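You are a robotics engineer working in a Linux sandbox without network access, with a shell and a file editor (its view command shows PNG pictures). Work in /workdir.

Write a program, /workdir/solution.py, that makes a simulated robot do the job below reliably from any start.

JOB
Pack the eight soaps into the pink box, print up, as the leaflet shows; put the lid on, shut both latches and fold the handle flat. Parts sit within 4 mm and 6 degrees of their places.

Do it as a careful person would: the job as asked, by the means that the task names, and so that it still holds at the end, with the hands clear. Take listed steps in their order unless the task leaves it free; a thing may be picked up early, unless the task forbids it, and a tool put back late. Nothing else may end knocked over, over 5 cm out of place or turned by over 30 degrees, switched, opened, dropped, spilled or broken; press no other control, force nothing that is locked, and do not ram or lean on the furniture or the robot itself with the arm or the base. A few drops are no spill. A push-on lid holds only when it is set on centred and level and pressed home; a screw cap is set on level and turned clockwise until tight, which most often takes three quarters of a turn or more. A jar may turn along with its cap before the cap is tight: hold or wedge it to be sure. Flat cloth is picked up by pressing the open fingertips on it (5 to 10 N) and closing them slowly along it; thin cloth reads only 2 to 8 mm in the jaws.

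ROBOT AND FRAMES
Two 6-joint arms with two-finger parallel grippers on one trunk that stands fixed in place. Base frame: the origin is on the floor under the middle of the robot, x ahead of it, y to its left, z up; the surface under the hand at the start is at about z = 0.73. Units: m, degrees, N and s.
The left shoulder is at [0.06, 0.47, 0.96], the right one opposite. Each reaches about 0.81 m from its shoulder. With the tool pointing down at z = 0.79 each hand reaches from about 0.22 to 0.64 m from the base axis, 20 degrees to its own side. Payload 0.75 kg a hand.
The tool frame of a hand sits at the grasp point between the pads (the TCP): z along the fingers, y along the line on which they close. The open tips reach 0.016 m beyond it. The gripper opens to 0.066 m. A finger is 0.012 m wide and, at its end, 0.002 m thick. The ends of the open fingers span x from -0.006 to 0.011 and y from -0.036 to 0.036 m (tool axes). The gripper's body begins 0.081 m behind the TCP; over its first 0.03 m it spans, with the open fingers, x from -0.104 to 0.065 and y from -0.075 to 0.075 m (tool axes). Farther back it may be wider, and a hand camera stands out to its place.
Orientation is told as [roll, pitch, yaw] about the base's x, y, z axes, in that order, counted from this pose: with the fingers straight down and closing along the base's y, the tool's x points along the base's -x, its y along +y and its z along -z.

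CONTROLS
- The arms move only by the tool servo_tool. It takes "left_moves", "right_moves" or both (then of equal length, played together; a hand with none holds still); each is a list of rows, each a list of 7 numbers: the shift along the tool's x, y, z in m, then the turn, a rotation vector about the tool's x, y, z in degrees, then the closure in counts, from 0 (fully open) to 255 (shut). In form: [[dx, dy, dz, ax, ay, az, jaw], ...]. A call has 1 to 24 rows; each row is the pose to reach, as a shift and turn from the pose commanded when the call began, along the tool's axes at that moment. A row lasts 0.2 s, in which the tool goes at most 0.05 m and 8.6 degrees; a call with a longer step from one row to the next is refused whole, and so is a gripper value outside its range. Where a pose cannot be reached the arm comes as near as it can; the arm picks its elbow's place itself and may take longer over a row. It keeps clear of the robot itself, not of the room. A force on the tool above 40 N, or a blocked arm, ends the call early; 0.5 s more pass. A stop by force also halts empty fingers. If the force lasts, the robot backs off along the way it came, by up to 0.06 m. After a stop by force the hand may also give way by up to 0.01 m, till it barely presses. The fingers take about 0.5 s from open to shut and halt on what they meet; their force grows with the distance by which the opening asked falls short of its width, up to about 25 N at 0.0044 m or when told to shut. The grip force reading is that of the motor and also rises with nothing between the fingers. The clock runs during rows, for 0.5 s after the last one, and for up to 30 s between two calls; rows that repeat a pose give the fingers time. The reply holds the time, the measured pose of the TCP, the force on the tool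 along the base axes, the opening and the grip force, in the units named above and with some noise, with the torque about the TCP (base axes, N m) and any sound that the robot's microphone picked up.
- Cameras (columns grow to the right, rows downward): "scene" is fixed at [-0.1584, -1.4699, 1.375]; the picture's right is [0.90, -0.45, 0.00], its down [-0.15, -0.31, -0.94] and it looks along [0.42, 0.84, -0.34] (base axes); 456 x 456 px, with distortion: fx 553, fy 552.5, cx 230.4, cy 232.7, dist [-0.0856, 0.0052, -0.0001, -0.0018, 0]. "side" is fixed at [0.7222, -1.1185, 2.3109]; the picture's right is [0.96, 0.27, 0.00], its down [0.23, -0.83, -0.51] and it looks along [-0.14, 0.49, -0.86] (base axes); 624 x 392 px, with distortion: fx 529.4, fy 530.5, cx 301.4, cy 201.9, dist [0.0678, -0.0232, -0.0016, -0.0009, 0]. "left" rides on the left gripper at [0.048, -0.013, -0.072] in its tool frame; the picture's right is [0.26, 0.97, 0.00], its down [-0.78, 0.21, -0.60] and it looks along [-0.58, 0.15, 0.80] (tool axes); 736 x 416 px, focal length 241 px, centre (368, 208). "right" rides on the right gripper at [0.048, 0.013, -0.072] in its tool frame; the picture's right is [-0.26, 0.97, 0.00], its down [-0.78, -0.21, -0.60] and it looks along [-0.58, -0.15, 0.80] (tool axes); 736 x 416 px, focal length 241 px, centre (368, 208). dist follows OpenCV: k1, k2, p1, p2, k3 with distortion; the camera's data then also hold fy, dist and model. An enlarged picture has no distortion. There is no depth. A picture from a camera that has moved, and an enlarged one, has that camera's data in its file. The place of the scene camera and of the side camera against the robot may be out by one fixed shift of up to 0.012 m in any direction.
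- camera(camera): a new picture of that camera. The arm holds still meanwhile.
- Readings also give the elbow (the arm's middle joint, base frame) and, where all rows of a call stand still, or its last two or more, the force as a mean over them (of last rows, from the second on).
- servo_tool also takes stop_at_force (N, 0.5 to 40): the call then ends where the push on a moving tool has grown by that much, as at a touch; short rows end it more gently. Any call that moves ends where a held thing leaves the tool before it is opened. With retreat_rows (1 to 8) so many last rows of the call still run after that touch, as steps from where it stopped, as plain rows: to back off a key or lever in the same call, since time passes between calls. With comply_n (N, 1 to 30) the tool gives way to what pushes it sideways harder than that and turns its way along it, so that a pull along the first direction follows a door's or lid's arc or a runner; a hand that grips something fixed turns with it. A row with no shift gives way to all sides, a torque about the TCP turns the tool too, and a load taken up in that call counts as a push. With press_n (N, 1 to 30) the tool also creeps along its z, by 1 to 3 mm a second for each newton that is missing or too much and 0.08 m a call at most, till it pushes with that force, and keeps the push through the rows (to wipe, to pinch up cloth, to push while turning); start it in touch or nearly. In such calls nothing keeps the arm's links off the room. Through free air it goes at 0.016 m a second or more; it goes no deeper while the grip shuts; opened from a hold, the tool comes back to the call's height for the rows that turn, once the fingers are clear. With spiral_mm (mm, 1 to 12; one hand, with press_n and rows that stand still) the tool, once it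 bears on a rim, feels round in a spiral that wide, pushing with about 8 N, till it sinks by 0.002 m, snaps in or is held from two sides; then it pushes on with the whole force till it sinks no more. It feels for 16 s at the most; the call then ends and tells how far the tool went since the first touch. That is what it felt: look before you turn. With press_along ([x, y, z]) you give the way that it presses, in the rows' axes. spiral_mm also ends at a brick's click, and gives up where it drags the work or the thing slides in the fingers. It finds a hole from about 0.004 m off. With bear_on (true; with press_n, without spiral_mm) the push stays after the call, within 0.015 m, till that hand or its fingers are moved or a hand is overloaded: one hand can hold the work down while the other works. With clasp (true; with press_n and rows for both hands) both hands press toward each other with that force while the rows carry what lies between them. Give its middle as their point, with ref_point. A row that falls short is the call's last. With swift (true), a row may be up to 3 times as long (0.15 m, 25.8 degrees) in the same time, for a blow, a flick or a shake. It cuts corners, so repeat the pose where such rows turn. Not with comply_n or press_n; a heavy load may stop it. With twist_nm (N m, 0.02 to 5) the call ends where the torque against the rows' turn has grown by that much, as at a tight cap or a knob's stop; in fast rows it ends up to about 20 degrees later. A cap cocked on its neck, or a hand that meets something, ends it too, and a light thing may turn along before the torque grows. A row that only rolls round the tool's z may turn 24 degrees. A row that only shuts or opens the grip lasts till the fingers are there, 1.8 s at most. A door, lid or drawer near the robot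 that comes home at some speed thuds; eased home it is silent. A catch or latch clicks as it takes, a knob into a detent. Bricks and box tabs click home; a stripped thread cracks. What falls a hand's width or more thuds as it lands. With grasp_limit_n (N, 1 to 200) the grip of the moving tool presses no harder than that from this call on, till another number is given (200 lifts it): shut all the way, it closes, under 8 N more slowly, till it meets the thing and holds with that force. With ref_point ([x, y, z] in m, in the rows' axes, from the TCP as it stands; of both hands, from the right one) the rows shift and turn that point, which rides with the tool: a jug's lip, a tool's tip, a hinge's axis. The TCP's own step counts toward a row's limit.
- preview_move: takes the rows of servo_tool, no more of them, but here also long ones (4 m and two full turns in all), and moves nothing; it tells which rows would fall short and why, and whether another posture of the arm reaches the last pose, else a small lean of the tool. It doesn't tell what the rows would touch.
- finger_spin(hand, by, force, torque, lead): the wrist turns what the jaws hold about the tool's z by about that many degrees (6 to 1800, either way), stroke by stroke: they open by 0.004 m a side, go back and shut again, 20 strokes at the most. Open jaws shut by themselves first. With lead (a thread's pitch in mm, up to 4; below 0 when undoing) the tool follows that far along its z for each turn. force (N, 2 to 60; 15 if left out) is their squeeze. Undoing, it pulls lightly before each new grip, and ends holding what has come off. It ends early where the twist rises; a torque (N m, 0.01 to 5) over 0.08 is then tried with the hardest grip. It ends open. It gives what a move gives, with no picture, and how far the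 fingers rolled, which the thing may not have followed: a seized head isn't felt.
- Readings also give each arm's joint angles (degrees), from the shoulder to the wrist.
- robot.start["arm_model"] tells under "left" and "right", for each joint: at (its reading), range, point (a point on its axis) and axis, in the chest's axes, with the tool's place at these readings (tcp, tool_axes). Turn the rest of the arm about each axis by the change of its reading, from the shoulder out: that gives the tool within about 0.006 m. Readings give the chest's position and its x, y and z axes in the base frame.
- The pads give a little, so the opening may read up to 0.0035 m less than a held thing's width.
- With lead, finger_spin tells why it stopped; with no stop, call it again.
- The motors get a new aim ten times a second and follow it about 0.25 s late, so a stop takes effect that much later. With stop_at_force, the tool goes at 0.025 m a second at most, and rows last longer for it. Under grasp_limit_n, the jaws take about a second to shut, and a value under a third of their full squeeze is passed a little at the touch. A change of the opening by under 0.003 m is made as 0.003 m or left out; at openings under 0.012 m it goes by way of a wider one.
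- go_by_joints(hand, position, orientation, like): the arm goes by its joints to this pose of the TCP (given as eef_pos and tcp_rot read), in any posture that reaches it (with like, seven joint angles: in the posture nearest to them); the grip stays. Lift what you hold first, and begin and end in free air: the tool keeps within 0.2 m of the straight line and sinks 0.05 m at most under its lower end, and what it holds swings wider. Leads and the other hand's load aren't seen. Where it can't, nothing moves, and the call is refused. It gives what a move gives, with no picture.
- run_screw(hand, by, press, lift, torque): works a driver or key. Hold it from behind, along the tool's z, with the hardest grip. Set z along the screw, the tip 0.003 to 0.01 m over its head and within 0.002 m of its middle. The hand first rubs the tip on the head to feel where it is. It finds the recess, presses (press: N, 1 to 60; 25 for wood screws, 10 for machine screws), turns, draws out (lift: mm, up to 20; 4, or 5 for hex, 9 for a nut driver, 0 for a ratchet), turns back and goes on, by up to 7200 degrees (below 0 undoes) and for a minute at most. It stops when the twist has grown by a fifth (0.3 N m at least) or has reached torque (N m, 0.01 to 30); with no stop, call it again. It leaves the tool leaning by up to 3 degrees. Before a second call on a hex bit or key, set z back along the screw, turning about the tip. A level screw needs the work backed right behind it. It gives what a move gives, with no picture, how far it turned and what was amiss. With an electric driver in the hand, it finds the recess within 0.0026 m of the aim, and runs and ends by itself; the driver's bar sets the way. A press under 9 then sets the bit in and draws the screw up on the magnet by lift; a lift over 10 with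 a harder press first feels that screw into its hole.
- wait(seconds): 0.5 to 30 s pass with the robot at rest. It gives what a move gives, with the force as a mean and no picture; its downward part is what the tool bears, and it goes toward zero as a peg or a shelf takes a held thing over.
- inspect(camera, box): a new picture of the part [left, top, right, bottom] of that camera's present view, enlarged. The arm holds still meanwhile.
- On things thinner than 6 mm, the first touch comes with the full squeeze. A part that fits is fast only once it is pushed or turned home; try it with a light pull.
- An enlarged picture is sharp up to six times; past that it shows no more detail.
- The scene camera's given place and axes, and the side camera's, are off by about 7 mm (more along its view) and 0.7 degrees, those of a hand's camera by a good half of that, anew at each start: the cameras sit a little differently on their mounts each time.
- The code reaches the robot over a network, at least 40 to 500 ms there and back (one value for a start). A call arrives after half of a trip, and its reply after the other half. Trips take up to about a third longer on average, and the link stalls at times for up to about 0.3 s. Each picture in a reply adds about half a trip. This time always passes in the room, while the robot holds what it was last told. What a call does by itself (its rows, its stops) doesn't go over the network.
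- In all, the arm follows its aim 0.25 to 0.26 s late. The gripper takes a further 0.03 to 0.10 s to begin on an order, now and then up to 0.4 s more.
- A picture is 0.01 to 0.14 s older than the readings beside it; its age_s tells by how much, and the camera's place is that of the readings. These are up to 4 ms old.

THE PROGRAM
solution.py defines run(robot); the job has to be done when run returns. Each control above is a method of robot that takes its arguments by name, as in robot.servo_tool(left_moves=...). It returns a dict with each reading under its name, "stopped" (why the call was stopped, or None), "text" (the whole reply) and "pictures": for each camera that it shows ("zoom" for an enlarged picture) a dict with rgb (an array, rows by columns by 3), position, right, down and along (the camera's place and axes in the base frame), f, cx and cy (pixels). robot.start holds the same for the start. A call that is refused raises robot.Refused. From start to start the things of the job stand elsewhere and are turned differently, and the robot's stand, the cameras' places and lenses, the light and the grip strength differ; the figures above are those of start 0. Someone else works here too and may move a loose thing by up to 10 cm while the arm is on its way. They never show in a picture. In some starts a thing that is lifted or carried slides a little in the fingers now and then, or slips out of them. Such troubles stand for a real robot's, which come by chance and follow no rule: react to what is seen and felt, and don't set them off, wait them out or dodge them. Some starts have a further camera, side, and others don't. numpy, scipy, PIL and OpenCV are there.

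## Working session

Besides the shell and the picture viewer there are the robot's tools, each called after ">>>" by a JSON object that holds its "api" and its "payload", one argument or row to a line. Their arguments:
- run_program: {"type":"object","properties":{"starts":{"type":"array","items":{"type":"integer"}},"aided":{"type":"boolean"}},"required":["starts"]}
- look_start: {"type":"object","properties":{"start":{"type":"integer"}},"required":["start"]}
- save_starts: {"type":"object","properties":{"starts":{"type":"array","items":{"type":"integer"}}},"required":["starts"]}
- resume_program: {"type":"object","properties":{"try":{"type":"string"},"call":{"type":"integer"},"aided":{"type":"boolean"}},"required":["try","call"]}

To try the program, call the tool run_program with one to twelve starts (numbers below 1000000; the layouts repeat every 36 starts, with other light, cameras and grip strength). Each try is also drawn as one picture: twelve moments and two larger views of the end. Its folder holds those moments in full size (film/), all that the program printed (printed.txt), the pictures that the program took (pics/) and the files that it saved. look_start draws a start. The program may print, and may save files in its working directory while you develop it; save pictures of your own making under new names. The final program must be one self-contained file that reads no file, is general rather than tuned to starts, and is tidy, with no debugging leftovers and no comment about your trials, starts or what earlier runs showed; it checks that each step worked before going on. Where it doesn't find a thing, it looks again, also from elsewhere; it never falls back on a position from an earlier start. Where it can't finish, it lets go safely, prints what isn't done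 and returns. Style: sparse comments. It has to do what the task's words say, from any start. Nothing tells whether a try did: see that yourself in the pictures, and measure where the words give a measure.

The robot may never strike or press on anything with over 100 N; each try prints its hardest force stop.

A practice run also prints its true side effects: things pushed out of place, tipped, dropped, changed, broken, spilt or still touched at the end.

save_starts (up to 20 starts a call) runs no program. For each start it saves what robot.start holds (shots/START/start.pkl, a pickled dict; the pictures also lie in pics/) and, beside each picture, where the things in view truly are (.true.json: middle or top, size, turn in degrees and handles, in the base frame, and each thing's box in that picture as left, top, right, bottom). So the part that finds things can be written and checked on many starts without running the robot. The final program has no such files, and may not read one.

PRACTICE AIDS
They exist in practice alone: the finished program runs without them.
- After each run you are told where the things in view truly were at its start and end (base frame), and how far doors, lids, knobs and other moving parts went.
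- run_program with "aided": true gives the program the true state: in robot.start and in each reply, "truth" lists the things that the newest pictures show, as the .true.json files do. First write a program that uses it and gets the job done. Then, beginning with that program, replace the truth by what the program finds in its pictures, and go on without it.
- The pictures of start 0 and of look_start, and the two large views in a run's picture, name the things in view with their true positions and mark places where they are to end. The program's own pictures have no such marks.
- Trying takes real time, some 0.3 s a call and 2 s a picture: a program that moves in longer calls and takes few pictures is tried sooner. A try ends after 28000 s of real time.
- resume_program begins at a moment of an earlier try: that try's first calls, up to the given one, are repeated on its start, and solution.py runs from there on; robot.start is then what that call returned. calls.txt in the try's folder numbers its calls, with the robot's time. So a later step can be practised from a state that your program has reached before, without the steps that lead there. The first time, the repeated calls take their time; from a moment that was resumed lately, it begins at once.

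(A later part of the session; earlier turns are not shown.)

```bash
cd /workdir/dev; cat src/f_plan.py
```

```text
# ---------------------------------------------------------------- making room and bringing things into reach

HOVER = shift(0, 0, 0.045)
WORK_Y = (-0.86, 0.4)
EFFORT = {'red': 3, 'green': 3, 'cream': 3, 'lid': 4, 'box': 7, 'leaflet': np.inf}
ELBOW_ROOM = {'box': 0.018, 'lid': 0.008, 'leaflet': 0.01, **dict.fromkeys(SOAP, 0.003)}


class Hold:
    """A way to take hold of a thing: to carry it, to drag it by its top, or to slide it by its rim."""

    def __init__(self, how, hand, grip, cost, opening=OPEN, last_grip=None):
        self.how, self.hand, self.grip, self.cost, self.opening = how, hand, grip, cost, opening
        self.points, self.last_grip = gripper_points(opening), grip if last_grip is None else last_grip

    def grips(self, count):
        return between(self.grip, self.last_grip, np.linspace(0, 1, count))


class Move:
    def __init__(self, thing, hold, goal, cost, blockers, volume):
        self.thing, self.hold, self.goal, self.cost = thing, hold, goal, cost
        self.blockers, self.volume = blockers, volume


def either_way(how, hands, grips, opening=OPEN):
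    return [Hold(how, hand, turn('z', flip) @ grip, cost, opening)
            for hand in hands for grip, cost in grips for flip in (0, 180)]


SOAP_HOLDS = either_way('carry', HANDS, [(grip_pose(tilt, offset, 0.017), 1 + tilt / 60 - 20 * offset)
                                         for tilt, offset in ((0, 0), (15, 0), (30, 0), (40, -0.012))])
LID_HOLDS = either_way('carry', ['right'], [(shift(z=0.055) @ grip_pose(tilt, 0, 0.016), 1 + tilt / 30)
                                            for tilt in (0, 12, 25)], 0.04)
BOX_HOLDS = either_way('slide', ['right'], [(shift(x, y, BOX_HEIGHT) @ grip_pose(tilt, 0, 0.014), 1 + tilt / 40 + 5 * abs(x))
                                            for x in (-0.06, 0, 0.06) for y in (-0.09, 0.09) for tilt in (0, 20)], 0.045)


# Lean, how far toward the near end, roll and turn aside. Leaning by over 42 degrees, the tips need their broad side.
DRAG_STYLES = [(*style, aside) for style in ((-15, 0, 0), (15, 0, 0), (30, 0, 0), (37, 0.02, 0), (41, 0.05, 0), (48, 0.05, 90))
               for aside in (0, -25, 25, -50, 50) if abs(aside) < 50 or style[0] < 0]


def drag_holds(T):
    """Fingertips on a soap's top. For a far one they lean and take its near end, then straighten on the way."""
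    holds = []
    for hand, (tilt, nearer, roll, aside) in itertools.product(HANDS, DRAG_STYLES):
        away = unit(apply(inv(T), [SHOULDER[hand]])[0] * [-1, -1, 0])
        heading = turn('z', np.arctan2(away[1], away[0]) / DEG + aside)
        spot = pose(np.clip(-nearer * away, [-0.028, -0.003, 0], [0.028, 0.003, 0])) @ heading @ shift(-0.004)
        first, last = spot @ turn('y', -np.array([tilt, min(tilt, 22)])) @ DOWN @ turn('z', roll) @ inv(TIP)
        holds.append(Hold('drag', hand, first, 2.5 + (abs(tilt) + roll / 2) / 60 + abs(aside) / 100, 0 if roll else 0.02, last))
    return holds


class Planner:
    def __init__(self, estimate, layout, front, failures=(), bold=False):
        self.estimate, self.layout, self.front, self.failures, self.bold = estimate, layout, front, failures, bold

    def holds(self, thing):
        if thing.kind in SOAP:
            return SOAP_HOLDS + drag_holds(self.layout[thing])
        return LID_HOLDS if thing.kind == 'lid' else BOX_HOLDS

    def reach_cost(self, hold, tools):
        """For each row of tool poses: nothing if well within reach, endless if not all are reached."""
        cost = np.full(len(tools), np.inf)
        near = (joints(hold.hand, tools)[..., 2] > -6).all(1)
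        if near.any():
            q = self.estimate.joints(hold.hand, tools[near], 0.2)
            margin = np.min([joint_margin(q) - 2, q[..., 1] - (13 if hold.how == 'drag' else 10), q[..., 2] - 15,
                             1000 * body_gap(hold.hand, q, hold.points) - 5], (0, 2))
            smooth = (np.ptp(q[..., 3:], axis=1) < 170).all(1) | (tools.shape[1] < 3)
            cost[near] = np.where((margin > -2.5 * self.bold) & smooth, 0.5 * ramp(-margin, -15, 0), np.inf)
        for T in self.failures:
            cost += 1.5 * (norm(tools[:, 0] - T).max(1) < 0.2) * (norm(tools[:, 0, :3, 3] - T[:3, 3]) < 0.015)
        return cost

    def holding(self, hold, ways, others):
        """Cost and things in the way of the gripper, for each row of the thing's poses."""
        tools = ways @ hold.grips(ways.shape[1])
        if hold.how == 'carry':
            tools = np.concatenate([tools, HOVER @ tools], 1)
        cost = self.reach_cost(hold, tools)
        fine, blocked = np.isfinite(cost), np.zeros((len(ways), len(others)), bool)
        if fine.any():
            points = apply(tools[fine, :ways.shape[1]], hold.points).reshape(fine.sum(), -1, 3)
            room = gaps(others, points)
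            blocked[fine] = room < [ELBOW_ROOM[thing.kind] / (1 + self.bold) for thing in others]
            cost[fine] += 0.5 * ramp(-room.min(1), -0.015, 0)
        return cost, blocked

    def gripping(self, places, holds, others, fixed=()):
        """Cost of, things in the way of, and choice of the best of these holds at each place."""
        costs, blocks = zip(*(self.holding(hold, places[:, None], others) for hold in holds))
        costs = np.array(costs) + np.array([[hold.cost] for hold in holds])
        best = (costs + self.effort(np.array(blocks), others, fixed)).argmin(0)
        each = np.arange(len(places))
        return costs[best, each], np.array(blocks)[best, each], best

    @staticmethod
    def effort(blocked, others, fixed):
        return np.where(blocked, [np.inf if thing in fixed else EFFORT[thing.kind] for thing in others], 0).sum(-1)

    def places(self, thing, xs, ys, yaws):
        places = flat(*grid(xs, ys, yaws).T, thing.table_z)
        a, b = PRISMS[thing.kind][0][:2]
        feet = apply(places, grid([-a, a], [-b, b], [0]) * 0.75)
        return places[(feet[..., 0].min(1) > self.front) & (feet[..., 1].min(1) > WORK_Y[0])
                      & (feet[..., 1].max(1) < WORK_Y[1])]

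    def moves(self, thing, holds, goals, cost=0.0, blocked=False, fixed=()):
        """The best moves to any of these goals, one for each set of things in the way."""
        here, others, body = self.layout[thing], without(self.layout, thing), SPACE[thing.kind]
        if not len(goals):
            return []
        room = gaps(others, apply(goals, body))
        cost = cost + 0.6 * ramp(-room.min(1), -0.03, -0.01) + norm(goals[:, :2, 3] - here[:2, 3])
        blocked = blocked | (room < 0.01)
        usable = np.isfinite(cost + self.effort(blocked, others, fixed))
        goals, cost, blocked, found, swept = goals[usable], cost[usable], blocked[usable], {}, None
        for hold in holds if len(goals) else []:
            start_cost, start_blocked = self.holding(hold, here[None, None], others)
            if not np.isfinite(start_cost + self.effort(start_blocked, others, fixed))[0]:
                continue
            if hold.how == 'carry':
                ways, in_way = goals[:, None], blocked | start_blocked
            else:
                if swept is None:
                    swept = np.stack([between(here, goal, np.linspace(0, 1, 9)) for goal in goals])
                    room = np.min([gaps(others, apply(swept[:, i], body)) for i in range(1, 9)], 0)
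                    brushed = room < np.minimum(0.008, gaps(others, apply(here, body)) - 0.001)
                ways, in_way = swept[:, ::2], blocked | brushed
            way_cost, way_blocked = self.holding(hold, ways, others)
            in_way = in_way | way_blocked
            total = cost + hold.cost + start_cost + way_cost + self.effort(in_way, others, fixed)
            if hold.how == 'drag':
                total += np.where(np.abs(wrap(yaw_of(goals) - yaw_of(here))) < 1, 0, np.inf)
            for i in np.argsort(total)[:60]:
                blockers = tuple(itertools.compress(others, in_way[i]))
                if total[i] < (found[blockers].cost if blockers in found else np.inf):
                    way = np.stack([here, goals[i]]) if hold.how == 'carry' else swept[i]
                    volume = np.concatenate([apply(way @ hold.grips(len(way)), hold.points), apply(way, body)], 1)
                    found[blockers] = Move(thing, hold, goals[i], total[i], blockers, volume.reshape(-1, 3))
        return sorted(found.values(), key=lambda move: move.cost)

    def nearby(self, thing):
        x, y, yaw = *self.layout[thing][:2, 3], yaw_of(self.layout[thing])
        steps = np.array([-0.2, -0.16, -0.125, -0.095, -0.07, -0.045, -0.02, 0, 0.02, 0.045, 0.07, 0.1, 0.14, 0.2])
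        if thing.kind in SOAP:
            return self.places(thing, x + steps[:-3], y + steps, [yaw])
        return self.places(thing, x + steps[1:-2:2], y + steps[1::2], yaw + np.array([0, -25, 25, -60, 60]))

    def clearing(self, thing, pending=()):
        """Moves that take a thing out of the way of the pending moves, to where it can be taken again."""
        goals, others = self.nearby(thing), without(self.layout, thing)
        if thing.kind in SOAP:
            spread_out = self.places(thing, np.arange(0.27, 0.6, 0.04), np.arange(-0.75, 0.4, 0.04), [0, 90])
            goals = np.concatenate([goals, spread_out])
        for move in (move for move in pending if move.thing is not thing):
            volume = move.volume[move.volume[:, 2] < thing.table_z + PRISMS[thing.kind][-1][-1] + 0.03]
            volume = np.unique(np.round(volume / 0.008), axis=0) * 0.008
            if len(goals) and len(volume):
                goals = goals[gaps({thing: np.eye(4)}, apply(inv(goals), volume))[:, 0] > 0.018]
        if not len(goals):
            return []
        later = {**others, **{move.thing: move.goal for move in pending if move.thing.kind == 'box'}}
        fixed = [move.thing for move in pending if move.thing.kind != 'box' or len(pending) > 1]
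        if thing.kind == 'box':
            return self.moves(thing, BOX_HOLDS, goals, fixed=fixed)
        cost, blocked, _ = self.gripping(goals, SOAP_HOLDS if thing.kind in SOAP else LID_HOLDS, later, fixed)
        cost += self.effort(blocked, later, fixed + [other for other in later if other.kind == 'box'])
        return self.moves(thing, self.holds(thing), goals, cost - 1, fixed=fixed)

    def first_step(self, moves, pending=()):
        """The best of these moves if its way is free, else a move that helps to free it."""
        for move in moves[:4 if not pending else 2]:
            if not move.blockers:
                return move
            for blocker in move.blockers if len(pending) < 3 else ():
                step = self.first_step(self.clearing(blocker, (*pending, move)), (*pending, move))
                if step:
                    return step
        return None

    def taking(self, thing, holds, fixed):
        """The move, without a goal, of picking a thing up where it lies."""
        here, others = self.layout[thing], without(self.layout, thing)
        cost, blocked, choice = self.gripping(here[None], holds, others, fixed)
        cost, hold = (cost + self.effort(blocked, others, fixed))[0] - 1, holds[choice[0]]
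        blockers = tuple(itertools.compress(others, blocked[0]))
        return [Move(thing, hold, None, cost, blockers, apply(here @ hold.grip, hold.points))] if cost < np.inf else []

    def toward_pick(self, soaps, holds, fixed):
        """The next move toward picking up one of these soaps with one of these holds."""
        moves = [move for soap in soaps for move in self.taking(soap, holds, fixed)]
        if all(move.blockers for move in moves):
            for soap in soaps:
                others = without(self.layout, soap)
                goals = np.concatenate([self.nearby(soap), self.places(
                    soap, np.arange(0.27, 0.47, 0.02), np.arange(-0.12, 0.13, 0.02), np.arange(0, 360, 30))])
                cost, blocked, _ = self.gripping(goals, holds, others, fixed)
                moves += self.moves(soap, self.holds(soap), goals, cost - 1, blocked, fixed)
                if not self.taking(soap, SOAP_HOLDS, list(others)):
                    for move in self.clearing(soap):
                        move.cost += 1.5
                        moves += [move] if move.hold.how == 'drag' and not set(move.blockers) & set(fixed) else []
        return self.first_step(sorted(moves, key=lambda move: move.cost))

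    def stranded(self, soap, box, place):
        """Whether the box, standing at this place, would keep both arms from a soap."""
        fixed = {thing: T for thing, T in self.layout.items() if thing is soap or thing.kind == 'leaflet'}
        then, now = (Planner(self.estimate, {**fixed, box: T}, self.front, (), self.bold)
                     for T in (place, self.layout[box]))
        if then.taking(soap, SOAP_HOLDS, [box]):
            return False
        return bool(now.taking(soap, SOAP_HOLDS, [box])) or all(move.blockers for move in then.clearing(soap))

    def toward_box_place(self, box, goals, cost):
        """The next move toward having the box at the best of these places."""
        moves = self.moves(box, BOX_HOLDS, goals, cost)[:4]
        for move in moves:
            stranded = tuple(thing for thing in self.layout if thing.kind in SOAP and thing not in move.blockers
                             and self.stranded(thing, box, move.goal))
            move.blockers, move.cost = stranded + move.blockers, move.cost + 5 * len(stranded)
        return self.first_step(sorted(moves, key=lambda move: move.cost))
```

```bash
cd /workdir/dev; cat src/g_look.py
```

```text
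# ---------------------------------------------------------------- looking

EDGES = {'box': box_edges, 'lid': lid_edges, 'closed': closed_edges}
# What a thing looks like from above: its colour, its half sizes and their height in its frame.
TOPS = {'box': ('box', RIM_OUT[:2], 0.14), 'lid': ('lid', LID_OUT[:2], 0.013), 'closed': ('lid', LID_OUT[:2], 0.152),
        **{kind: (kind, size[:2] / 2, 0) for kind, size in SOAP.items()}}
FACE = {kind: grid(np.linspace(-0.42, 0.42, 6) * size[0], np.linspace(-0.4, 0.4, 3) * size[1], [0])
        for kind, size in SOAP.items()}
FACE['box'], FACE['lid'] = outline_points(RIM_OUT, BOX_HEIGHT, 5, 3, 1)[0], outline_points(LID_OUT, 0.013, 5, 3, 1)[0]
LEAST_PART = {'box': 0.2, 'lid': 0.4, 'red': 0.4, 'green': 0.4, 'cream': 0.4}
CLEAR_RAY = (0, -0.47, 1)
PARKED = {'left': flat(0.3, 0.42, -10, 1.04) @ DOWN, 'right': flat(0.3, -0.55, 0, 1.04) @ DOWN}
SQUARE = {'left': [-15, -35], 'right': [15, 35]}
LOOKOUTS = (('left', 0.27, 0.22), ('left', 0.42, 0.2), ('left', 0.58, 0.2), ('right', 0.3, -0.15), ('right', 0.47, -0.1),
            ('right', 0.64, -0.2), ('right', 0.6, -0.6), ('right', 0.45, -0.65), ('right', 0.3, -0.62))


class Scene:
    """The things on the table and the means to keep track of them."""

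    def __init__(self, robot):
        self.robot, self.estimate = robot, Estimate()
        self.arms = {hand: Arm(robot, hand, self.estimate) for hand in HANDS}
        self.box, self.lid, self.leaflet = map(self.estimate.new_thing, ('box', 'lid', 'leaflet'))
        self.soaps = [self.estimate.new_thing(kind) for kind in ['red'] * 4 + ['green', 'cream'] * 2]
        self.things, self.pose = [self.box, self.lid, *self.soaps], self.estimate.pose
        self.front, self.busy, self.patches = 1.0, None, []
        self.surveyed = self.box_in_sight = False

    def held(self):
        return [arm.held for arm in self.arms.values() if arm.held]

    def loose(self):
        return [thing for thing in self.things if thing not in self.held() and not thing.packed]

    def over_box(self, point):
        return outline_distance(apply(inv(self.pose(self.box)), [point]), RIM_IN)[0] < 0

    def layout(self, *leave_out):
        layout = {thing: self.pose(thing) for thing in self.loose() if thing.found}
        if self.lid.packed:
            layout[self.lid] = up(LID_SEAT) @ self.pose(self.box)
        layout[self.leaflet] = (self.pose(self.leaflet) if self.leaflet.found else flat(0.6, 0.16, 0)) @ LEANING
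        return without(layout, *leave_out)

    def shape(self, thing):
        return 'closed' if thing is self.box and self.lid.packed else thing.kind

    def take(self, hand):
        """The arm to work with, once the other is out of its way."""
        if self.busy != hand:
            other = self.arms['left' if hand == 'right' else 'right']
            other.travel(PARKED[other.hand], self.layout())
        self.busy = hand
        return self.arms[hand]

    def viewpoint(self, arm, point, distance, yaws=None, tilts=(-10, 3, 15, 28, 40), ray=CLEAR_RAY):
        away = point - SHOULDER[arm.hand]
        yaws = np.arctan2(away[1], away[0]) / DEG + np.array([0, 25, -25]) if yaws is None else yaws
        for more, tilt, yaw in itertools.product((0, 0.05, 0.1, 0.16), tilts, yaws):
            T = turn('z', yaw) @ turn('y', -tilt) @ DOWN
            T[:3, 3] = point - apply(T @ arm.mount, [unit(np.array(ray)) * (distance + more)])[0]
            q = arm.joints_for(T)
            if min(joint_margin(q), q[2] - 15) > 2 and arm.room(T, self.layout()) > 0.02:
                return T
        raise Setback(f'the {arm.hand} arm has no place to look from')

    def look_at(self, arm, point, distance, *choices):
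        arm.travel(self.viewpoint(arm, np.asarray(point), distance, *choices), self.layout())
        return self.observe(arm)

    def calibrate(self, arm, point):
        """Finds the camera's seat from the fingers in its picture, and its white balance from the table."""
        arm.travel(self.viewpoint(arm, np.array(point), 0.38), self.layout())
        fits, nominal = [], camera_mount(arm.hand)
        for opening in (0.042, OPEN, 0.05, 0.034, OPEN):
            arm.fingers(opening)
            view = arm.picture()
            sighting = see_fingers(view, nominal, arm.gap)
            if sighting and sighting.match > 0.7:
                fits.append(to_twist(inv(sighting.T @ nominal)))
            agreeing = [fit for fit in fits if norm((fit - fits[-1])[:3]) < 0.001]
            if len(agreeing) > 1 and opening == OPEN:
                arm.mount = nominal @ from_twist(np.mean(agreeing, 0))
                view.hide_fingers(arm.mount, arm.gap)
                colours, seen = view.rectify(view.rgb, inv(arm.tool @ arm.mount) @ flat(0.52, -0.22, 0), (125, 45), 0.01)
                colours = colours[seen > 0] + 1
                grey = np.median(colours / colours.mean(1, keepdims=True), 0)
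                arm.balance = arm.balance / grey
                return
        raise Setback(f'the {arm.hand} camera does not show its fingers clearly')

    def camera(self, view):
        return self.estimate.tool(view.hand, view.q, view.load) @ view.mount

    def visible(self, view, thing):
        """The part of a thing's upper face that this picture should show well."""
        camera, points = self.camera(view), apply(self.pose(thing), FACE[thing.kind])
        local, rays = apply(inv(camera), points), camera[:3, 3] - points
        shown = ((sample(view.free, view.project(local)) > 0.99) & (local[:, 2] > 0.02)
                 & (unit(rays)[:, 2] > (0.55 if thing.kind in SOAP else 0.42)) & (norm(rays) < (0.5 if thing.kind in SOAP else 0.65)))
        if thing.packed:
            above = [other for other in self.soaps if other.packed and other.known and other.z > thing.z + 0.02
                     and norm((self.pose(other) - self.pose(thing))[:2, 3]) < 0.045]
            line = points[:, None] + rays[:, None] * np.linspace(0, 1, 25)[:, None]
            shown &= (wall_gap(apply(inv(self.pose(self.box)), line)) > 0) & (not above)
        return shown.mean()

    def box_moved(self, before):
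        """Moves what is packed along with the box, whose two ends look alike."""
        if (inv(before) @ self.pose(self.box))[0, 0] < 0:
            self.estimate.x[self.box.slots[2]] += 180
        for soap in self.soaps:
            if soap.packed:
                self.estimate.put(soap, self.pose(self.box) @ inv(before) @ self.pose(soap), doubt=(0.005, 0.005, 2))

    def accept(self, view, thing, sighting):
        """Takes in a sighting of a thing: where it was, level at a new place, or propped up on something."""
        estimate, before, seen = self.estimate, self.pose(thing), self.camera(view) @ sighting.T
        if not (thing.known and thing.lean is None and estimate.update(thing, view, sighting)):
            saved = estimate.x.copy(), estimate.P.copy(), thing.lean
            estimate.put(thing, seen)
            if not estimate.update(thing, view, sighting):
                propped = 5 < tilt_of(seen) < 50 or (abs(seen[2, 3] - thing.z) > 0.012 and tilt_of(seen) < 50)
                if not (propped and thing.kind in SOAP and sighting.match > 0.75 and sighting.seen > 0.6):
                    estimate.x, estimate.P, thing.lean = saved
                    return False
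                thing.lean = inv(self.pose(thing)) @ seen
            if thing is self.box:
                self.box_moved(before)
        for other in self.soaps:
            # Two soaps can't lie in one place.
            if thing.kind in SOAP and norm((self.pose(other) - self.pose(thing))[:3, 3] * [1, 1, 1.5]) < 0.036:
                other.known &= other in self.held()
        thing.found = thing.known = True
        view.sightings[thing] = sighting
        return True

    def refresh(self, view, thing):
        T = inv(self.camera(view)) @ self.pose(thing)
        if thing.kind in SOAP:
            sighting = see_soap(view, thing.kind, T) or see_soap(view, thing.kind, T, 0.026, np.arange(-24, 25, 6))
        else:
            sighting = follow_outline(view, T, EDGES[self.shape(thing)])
        return bool(sighting) and self.accept(view, thing, sighting)

    def glance(self, arm, thing, T):
        """Looks at a thing from T, and from a little aside if glare or the fingers hide it there."""
        for aside in T @ pose([(0, 0, 0), (0.03, 0, -0.04), (0.02, 0.035, -0.075), (0.02, -0.035, -0.075)]):
            room, least = (arm.room(place, self.layout()) for place in (aside, T))
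            if joint_margin(arm.joints_for(aside)) > -3 and room >= min(least, 0.015):
                arm.travel(aside, self.layout())
                if abs(arm.gap - arm.opening) > 0.004 and not arm.held:
                    arm.fingers(arm.opening)
                view = self.observe(arm)
                if thing in view.sightings or self.refresh(view, thing):
                    return view
        thing.known = False
        raise Setback(f'the {thing.name} is not where it was')

    def scan(self, view, things, z):
        """Searches a picture at this height for things of one kind that aren't where they were thought to be."""
        kind, shape, before = things[0].kind, self.shape(things[0]), self.camera(view)
        colour, half, top = TOPS[shape]
        blobs = find_blobs(view, before, colour, half, z + top, *((6, 0.012) if kind in SOAP else (2, 0.03)))
        self.patches += [(score, kind, (x, y)) for x, y, _, score in blobs if score > 0.3]
        for x, y, yaw, _ in sorted(blobs, key=lambda blob: norm(blob[:2] - before[:2, 3]) * (kind in SOAP)):
            T = inv(before) @ flat(x, y, yaw, z)
            if kind in SOAP:
                sighting = see_soap(view, kind, T, 0.014, np.add.outer([0, 180], [-12, -6, 0, 6, 12]).ravel())
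            else:
                sighting = see_outline(view, T, EDGES[shape], (24, 16, 12, 8, 6, 4, 3, 3))
            if not sighting or sighting.seen < 0.5 or norm(sighting.T[:3, 3]) > 0.65:
                continue
            place = (self.camera(view) @ sighting.T)[:3, 3]
            if things[0].packed and not self.over_box(place):
                continue
            away = {thing: norm((self.pose(thing)[:3, 3] - place) * [1, 1, 2 * thing.packed]) for thing in things}
            options = ([thing for thing in things if thing.known and away[thing] < 0.045]
                       or [thing for thing in things if not thing.known])
            if options and min(options, key=away.get) not in view.sightings:
                self.accept(view, min(options, key=away.get), sighting)

    def observe(self, arm):
        """Takes a picture and brings all that it shows up to date."""
        view = arm.picture()
        view.hide_fingers(arm.mount, arm.gap)
        view.sightings, view.grasp = {}, None
        if arm.held:
            kind, T = arm.held.kind, inv(arm.mount) @ arm.grasp
            if kind in SOAP:
                sighting = see_soap(view, kind, T, 0.01) or see_soap(view, kind, T @ shift(z=-0.008), 0.03)
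            else:
                sighting = see_nearest(view, T, lid_edges)
                if sighting:
                    # Only the long edges show, so the lid is taken to hang from the same spot of its handle.
                    pinch = apply(inv(arm.mount), [[TIP[0, 3], 0, 0.002]])
                    sighting.T = sighting.T @ shift((apply(inv(sighting.T), pinch) - apply(inv(T), pinch))[0, 0])
            if sighting:
                arm.grasp = view.grasp = arm.mount @ sighting.T
            view.hide(apply(inv(arm.mount) @ arm.grasp, BODY[kind]), 5)
        self.check(view, [self.box])
        self.box_in_sight = self.box in view.sightings
        if not self.lid.packed:
            self.check(view, [soap for soap in self.soaps if soap.packed and self.box.known])
            free = view.free.copy()
            if self.box.known:
                view.hide(apply(inv(self.camera(view)) @ self.pose(self.box), BODY['box']), 2)
            self.check(view, [thing for thing in self.loose() if thing is not self.box])
            view.free = free
        return view

    def check(self, view, things):
        for thing in things:
            if thing.known:
                self.estimate.loosen(thing, (0.0001, 0.0001, 0.03))
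                part = 0.5 if self.shape(thing) == 'closed' else self.visible(view, thing)
                if part > LEAST_PART[thing.kind] and not self.refresh(view, thing) and not thing.packed:
                    thing.known = part < (0.6 if thing is self.box else 0.9)
        for lost in {thing.kind: thing for thing in things if not thing.known}.values():
            for rise in (0, 0.03, -0.03) if lost.packed else (0,):
                if not lost.known:
                    self.scan(view, [thing for thing in things if thing.kind == lost.kind], lost.z + rise)

    def find_leaflet(self, view):
        """The foot of the leaflet is where a wide bright sheet begins behind the bare table."""
        best, cell = (0.2, None), 0.005
        for yaw in np.arange(-12, 13, 2):
            T = flat(0.68, 0.16, yaw)
            bright, seen = view.rectify(colour_map(view, 'leaflet'), inv(self.camera(view)) @ T, (151, 81), cell)
            kernel = np.pad(np.ones((84, 5), np.float32), ((0, 0), (5, 0)), constant_values=-1)
            kernel = np.pad(kernel, ((6, 6), (0, 0)))
            kernel[:6, 5:] = kernel[-6:, 5:] = -1
            score = cv2.filter2D((bright - 0.5) * seen, -1, kernel / 420, borderType=cv2.BORDER_CONSTANT)
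            _, top, _, (column, row) = cv2.minMaxLoc(score)
            best = max(best, (top, T @ shift((column - 40.5) * cell, (row - 75) * cell)), key=lambda item: item[0])
        if best[1] is not None and best[0] > 0.4:
            self.estimate.put(self.leaflet, best[1])
            self.leaflet.found = True

    def look_round(self, thing, place, sides=3):
        """Looks for a thing of this kind at a place from one side after the other, since glare can hide it."""
        point = np.array([*place, thing.table_z + TOPS[self.shape(thing)][2]])
        hands = sorted(HANDS, key=lambda hand: norm(SHOULDER[hand] - point) - 0.1 * (hand == self.busy))
        missing = [other for other in self.things if other.kind == thing.kind and not other.known]
        for hand, tilts in [(hands[0], (0, 12, 25, 40)), (hands[0], (38, 25)), (hands[1], (10, 25, 40))][:sides]:
            try:
                T = self.viewpoint(self.arms[hand], point, 0.27 if thing.kind in SOAP else 0.33, None, tilts)
            except Setback:
                continue
            self.take(hand).travel(T, self.layout())
            self.observe(self.arms[hand])
            if any(other.known for other in missing):
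                return

    def unexplained(self, kinds, visited):
        """Patches of colour, best first, that lie at no known thing and have not been visited."""
        known = {thing: T for thing, T in self.layout().items() if thing.known or thing is self.leaflet}
        return [(kind, place) for _, kind, place in sorted(self.patches, reverse=True)
                if kind in kinds and 0.18 < place[0] < 0.75 and all(norm(np.subtract(place, other)) > 0.06 for other in visited)
                and gaps(known, np.array([[*place, TABLE + 0.02]])).min() > 0.012]

    def search(self, things):
        """Looks for these things where they last were, at patches of their colour, and from all round."""
        for thing in things:
            if thing.found and not thing.known:
                self.look_round(thing, self.pose(thing)[:2, 3], 1)
        lookouts, visited = list(itertools.product((False, True), LOOKOUTS)), []
        while missing := {thing.kind: thing for thing in things if not thing.known}:
            patches = self.unexplained(missing, visited)
            if patches and len(visited) < 3 + (2 * len(LOOKOUTS) - len(lookouts)) // 2:
                kind, place = patches[0]
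                visited.append(place)
                self.look_round(missing[kind], place)
            elif lookouts:
                again, (hand, x, y) = lookouts.pop(0)
                self.look_at(self.take(hand), (x + 0.06 * again, y, TABLE + 0.03), 0.36, None if again else SQUARE[hand])
            else:
                raise Setback('not found: ' + ', '.join(thing.name for thing in missing.values()))
        if all(thing.known for thing in self.loose()):
            self.patches = []

    def survey(self):
        """Finds everything; seeing things from several postures also tells the arms' errors."""
        self.calibrate(self.take('right'), (0.42, -0.27, 0.82))
        self.observe(self.arms['right'])
        self.search([self.box])
        arm = self.take('right')
        for yaw in (-25, 60):
            self.look_at(arm, self.pose(self.box)[:3, 3] + [0, 0, BOX_HEIGHT], 0.25, [yaw, 20])
        self.look_at(arm, (0.48, -0.6, TABLE), 0.4)
        arm = self.take('left')
        self.calibrate(arm, (0.42, 0.14, 0.78))
        # The soaps look alike, so the left arm takes its bearings from the box first.
        self.look_at(arm, (0.38, 0.0, TABLE + 0.03), 0.36, [-50])
        self.look_at(arm, (0.42, 0.14, 0.78), 0.38)
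        self.look_at(arm, (0.27, 0.22, TABLE + 0.03), 0.36, SQUARE['left'])
        for point, yaws in (((0.58, 0.18), [-15, 0]), ((0.66, 0.1), [-25])):
            if not self.leaflet.found:
                self.find_leaflet(self.look_at(arm, (*point, TABLE + 0.03), 0.36, yaws))
        self.search(self.loose())
        self.front = min(apply(self.pose(thing), prism_points(*PRISMS[thing.kind][0]))[:, 0].min() for thing in self.loose())
        self.surveyed = True
```

```bash
cd /workdir/dev; cat src/h_handle.py src/k_run.py
```

```text
# ---------------------------------------------------------------- moving things about

def grip_width(thing):
    return SOAP[thing.kind][1] if thing.kind in SOAP else 0.0065


class Handling(Scene):
    def __init__(self, robot):
        super().__init__(robot)
        self.attempted, self.failures = [], []

    def near_box(self, points):
        return gaps({self.box: self.pose(self.box)}, points)[0] < 0.1

    def mind_box(self, arm, T):
        """The right hand works with its back to the box, so it looks at the box before going down beside it."""
        before = self.pose(self.box)
        if arm.hand == 'right' and not self.box_in_sight and self.near_box(apply(T, arm.points())):
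            self.look_round(self.box, before[:2, 3], 1)
        self.search([self.box])
        if norm((self.pose(self.box) - before)[:2, 3]) > 0.015:
            raise Setback('the box has been moved')
        self.take(arm.hand)

    def approach(self, thing, hold, height=0.045):
        """Hovers over a thing until a fresh picture finds it right under the hand."""
        arm = self.take(hold.hand)
        if thing is not self.box:
            self.mind_box(arm, self.pose(thing) @ hold.grip)
        arm.opening, self.attempted = hold.opening, [self.pose(thing) @ hold.grip]
        for _ in range(3):
            planned = self.pose(thing)
            self.glance(arm, thing, up(height) @ planned @ hold.grip)
            change = to_twist(inv(planned) @ self.pose(thing))
            if norm(change[:2]) > 0.02 or abs(change[5]) > 12 * DEG:
                raise Setback(f'the {thing.name} lies elsewhere')
            if norm(change[:2]) < 0.008:
                break
        T = self.pose(thing) @ hold.grip
        if arm.room(T, self.layout(thing)) < 0:
            raise Setback(f'something is in the way at the {thing.name}')
        return arm, T

    def lower(self, arm, T, point=TIP, slack=0.002):
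        """Goes down to T; False if something holds the tool up."""
        arm.line(T, step=0.012)
        for _ in range(3):
            high = arm.miss(T, point)[2]
            if -0.006 < high < slack or high > 0.007 or arm.pressed:
                break
            arm.line(up(-0.001) @ T)
        return arm.miss(T, point)[2] < slack + 0.002

    def grasp(self, arm, thing, T, lift):
        """Goes down round a thing, shuts the fingers on it and lifts it."""
        top = apply(self.pose(thing), BODY[thing.kind])[:, 2].max()
        above = up(top + 0.007 - apply(T, gripper_points(arm.opening))[:, 2].min()) @ T
        arm.line(above, learn=True)
        arm.settle(above)
        if not self.lower(arm, T):
            raise Setback(f'a finger landed on the {thing.name}')
        opening, slant = arm.opening, abs((inv(self.pose(thing)) @ T)[2, 1])
        arm.fingers(0)
        print('gap', arm.gap, slant.round(2))  # DEBUG
        if not -0.005 < arm.gap - grip_width(thing) < 0.003 + 0.018 * slant:
            arm.fingers(opening)
            raise Setback(f'the fingers missed the {thing.name}')
        arm.held, arm.grasp, thing.packed = thing, inv(arm.tool) @ self.pose(thing), False
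        arm.line(up(lift) @ arm.tool, step=0.012)
        self.check_held(arm)

    def pick(self, thing, hold):
        arm, T = self.approach(thing, hold)
        self.grasp(arm, thing, T, 0.04)
        return arm

    def check_held(self, arm):
        """Looks at what the hand holds, and at what else is in view."""
        view = self.observe(arm)
        if view.grasp is None:
            arm.fingers(0)
            if not -0.005 < arm.gap - grip_width(arm.held) < 0.003:
                raise Setback(f'the {arm.held.name} has slipped')
            view = self.observe(arm)
        return view

    def release(self, arm, z):
        thing, T = arm.held, arm.tool @ arm.grasp
        arm.fingers(OPEN if thing.kind in SOAP else 0.04)
        arm.held = None
        middle = apply(T, [[0, 0, (TABLE - thing.table_z) / 2]])[0]
        self.estimate.put(thing, flat(*middle[:2], yaw_of(T)), z, (0.004, 0.004, 3))

    def set_down(self, arm, goal):
        self.mind_box(arm, goal @ inv(arm.grasp))
        arm.travel(up(0.035) @ goal @ inv(arm.grasp), self.layout())
        self.observe(arm)
        if arm.room(goal @ inv(arm.grasp), self.layout()) < -0.006:
            raise Setback(f'the place for the {arm.held.name} is taken')
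        self.lower(arm, up(-0.0005) @ goal @ inv(arm.grasp), arm.grasp)
        self.release(arm, arm.held.table_z)
        arm.line(HOVER @ arm.tool, step=0.015)

    def put_aside(self, arm):
        """Sets what the hand holds down on the nearest free place."""
        thing, layout, here = arm.held, self.layout(), arm.tool @ arm.grasp
        planner = Planner(self.estimate, layout, self.front)
        goals = planner.places(thing, np.arange(0.27, 0.62, 0.03), np.arange(-0.75, 0.35, 0.03),
                               yaw_of(here) + np.arange(-90, 91, 45))
        cost, blocked = planner.holding(Hold('carry', arm.hand, inv(arm.grasp), 0), goals[:, None], layout)
        room = gaps(layout, apply(goals, SPACE[thing.kind])).min(1)
        cost += norm(goals[:, :2, 3] - here[:2, 3]) + 2 * ramp(-room, -0.04, -0.01) + 10 * (blocked.any(1) | (room < 0.01))
        if cost.min() > 10:
            raise Setback(f'no free place for the {thing.name}')
        self.set_down(arm, goals[cost.argmin()])

    def carry(self, move):
        self.set_down(self.pick(move.thing, move.hold), move.goal)

    def slide(self, move):
        """Pinches the box's rim and slides the box along the table."""
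        hold = move.hold
        arm, T = self.approach(self.box, hold)
        arm.line(up(0.02) @ T, learn=True)
        arm.settle(up(0.02) @ T, across=0.0015)
        self.lower(arm, T)
        arm.fingers(0)
        before = self.pose(self.box)
        grip = inv(before) @ arm.tool
        try:
            if not 0.006 < arm.gap < 0.02:
                raise Setback('the fingers missed the rim')
            arm.line(*between(before, move.goal, np.linspace(0.25, 1, 4)) @ grip, step=0.015)
        finally:
            self.estimate.put(self.box, arm.tool @ inv(grip), doubt=(0.01, 0.01, 5))
            self.box_moved(before)
            arm.fingers(hold.opening)
        arm.line(HOVER @ arm.tool)
        self.look_in_box(arm)

    def drag(self, move):
        """Presses the fingertips on a thing and draws it along the table."""
        thing, hold = move.thing, move.hold
        arm, T = self.approach(thing, hold, 0.035)
        arm.line(up(0.012) @ T, learn=True)
        arm.settle(up(0.012) @ T, across=0.002, tries=3)
        force = 9 + tilt_of(T @ DOWN) / 8
        arm.press(T, force / 2)
        arm.press(up(arm.miss(T)[2]) @ T, force)
        start, way = self.pose(thing), (move.goal - self.pose(thing))[:3, 3] * [1, 1, 0]
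        steps, height = int(norm(way) / 0.04) + 1, arm.miss(T)[2]
        print('pressing', (arm.miss(T) * 1000).round(1), arm.force, arm.q.round(), (arm.command - arm.q).round(1))  # DEBUG
        for part, grip in zip(np.arange(1, steps + 1) / steps, hold.grips(steps + 1)[1:]):
            arm.press(up(height) @ pose(part * way + 0.006 * unit(way)) @ start @ grip, force)
            print('dragging', (arm.miss(T) * 1000).round(1), arm.force)  # DEBUG
            if arm.miss(T)[2] < height - 0.008:
                break
            height = arm.miss(T)[2]
            self.estimate.put(thing, pose(arm.miss(T)) @ start, doubt=(0.02, 0.02, 15))
        arm.line(HOVER @ up(height - arm.miss(T)[2]) @ arm.tool)
        self.glance(arm, thing, arm.tool)
        if (self.pose(thing) - start)[:3, 3] @ unit(way) < 0.3 * norm(way):
            raise Setback(f'the {thing.name} does not follow the fingers')

    def make(self, move):
        print('move', move.thing.kind, move.hold.how, move.hold.hand, self.pose(move.thing)[:2, 3].round(3), move.goal[:2, 3].round(3), yaw_of(move.goal).round())  # DEBUG
        {'carry': self.carry, 'slide': self.slide, 'drag': self.drag}[move.hold.how](move)

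    def planners(self):
        """A cautious planner, and a bold one for when that finds no way."""
        self.search([thing for thing in self.loose() if not thing.known])
        return [Planner(self.estimate, self.layout(), self.front, self.failures, bold) for bold in (False, True)]

    def fetch(self, kind, holds):
        """Gets a thing of this kind into the right hand, making room and handing it over as needed."""
        for _ in range(10):
            things = [thing for thing in self.loose() if thing.kind == kind]
            move = next(filter(None, (planner.toward_pick(things, holds, [self.box]) for planner in self.planners())), None)
            if not move:
                break
            if move.goal is None:
                return self.pick(move.thing, move.hold)
            self.make(move)
        raise Setback(f'no {NAMES[kind]} comes within reach')

    def box_view(self, arm, distance, aside):
        box = self.pose(self.box)
        yaw = wrap(yaw_of(box) - 90, 180) + 15 + aside
        return self.viewpoint(arm, box[:3, 3] + [0, 0, BOX_HEIGHT], distance, [yaw], (-10, 0, 10, 20), (-0.08, -0.27, 1))

    def look_in_box(self, arm, distance=0.22, aside=0):
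        box = self.pose(self.box)
        view = self.glance(arm, self.box, self.box_view(arm, distance, aside))
        if arm.held and norm((self.pose(self.box) - box)[:2, 3]) > 0.015:
            raise Setback('the box has been moved')
        return view

    def back_off(self, arm):
        """Draws the hand straight up from between things."""
        points = apply(arm.tool, arm.points())
        rise = TABLE + (BOX_HEIGHT + 0.025 if self.near_box(points) else 0.07) - points[:, 2].min()
        if rise > 0.005:
            arm.go([arm.raised(arm.q, part * rise) for part in (0.33, 0.67, 1)], learn=False)

    def let_go(self, arm):
        """As a last resort, lowers what the hand holds onto whatever lies beneath."""
        while (high := apply(arm.tool, arm.points())[:, 2].min() - TABLE) > 0.004 and not arm.pressed:
            if not self.lower(arm, up(-min(high, 0.015)) @ arm.tool):
                break
        self.release(arm, arm.held.table_z)
        self.back_off(arm)

    def write_off(self, arm):
        """What the hand held has fallen and has to be found again."""
        thing, arm.held = arm.held, None
        self.estimate.put(thing, arm.tool @ arm.grasp, thing.table_z)
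        thing.known = False

    def recover(self):
        """Frees both hands after a setback; the hold that was last tried is avoided from now on."""
        self.failures, self.attempted = self.failures + self.attempted, []
        for arm in self.arms.values():
            if arm.held:
                arm.fingers(0)
                if arm.gap < max(grip_width(arm.held) - 0.008, 0.0015):
                    self.write_off(arm)
            self.back_off(arm)
            if arm.held:
                self.observe(arm)
                self.put_aside(arm)


# ---------------------------------------------------------------- the job

class Job(Closing):
    def steps(self):
        """Each step's name, whether it is still to do, and the action that works on it."""
        return (('freeing the hands', any(arm.held for arm in self.arms.values()), self.recover),
                ('finding the things', not self.surveyed, self.survey),
                ('packing the soaps', not self.lid.packed and bool(self.unfinished_slots()), self.pack_next),
                ('putting the lid on', not self.lid.packed, self.put_lid),
                ('seating the lid', not self.seated, self.check_lid),
                ('shutting the latches', bool(self.open_ends), self.shut_latch),
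                ('folding the handle', not self.folded, self.fold_handle))

    def attempt(self, action):
        try:
            action()
            return True
        except (Setback, self.robot.Refused, np.linalg.LinAlgError) as setback:
            print('Setback:', setback)
            return False

    def work(self):
        setbacks = 0
        while setbacks < 10:
            actions = [action for _, to_do, action in self.steps() if to_do]
            if not actions:
                break
            if self.attempt(actions[0]):
                setbacks, self.attempted = 0, []
                checkpoint(self)  # DEBUG
            else:
                setbacks += 1
                self.attempt(self.recover)
        for arm in self.arms.values():
            if arm.held:
                self.attempt(lambda: self.let_go(arm))
            self.attempt(lambda: arm.travel(PARKED[arm.hand], self.layout()))
        left = [name for name, to_do, _ in self.steps() if to_do]
        left += ['centring a ' + name for name in self.off_centre]
        print('Not done: ' + ', '.join(left) if left else 'The box is packed and shut.')


def run(robot):
    Job(robot).work()
```

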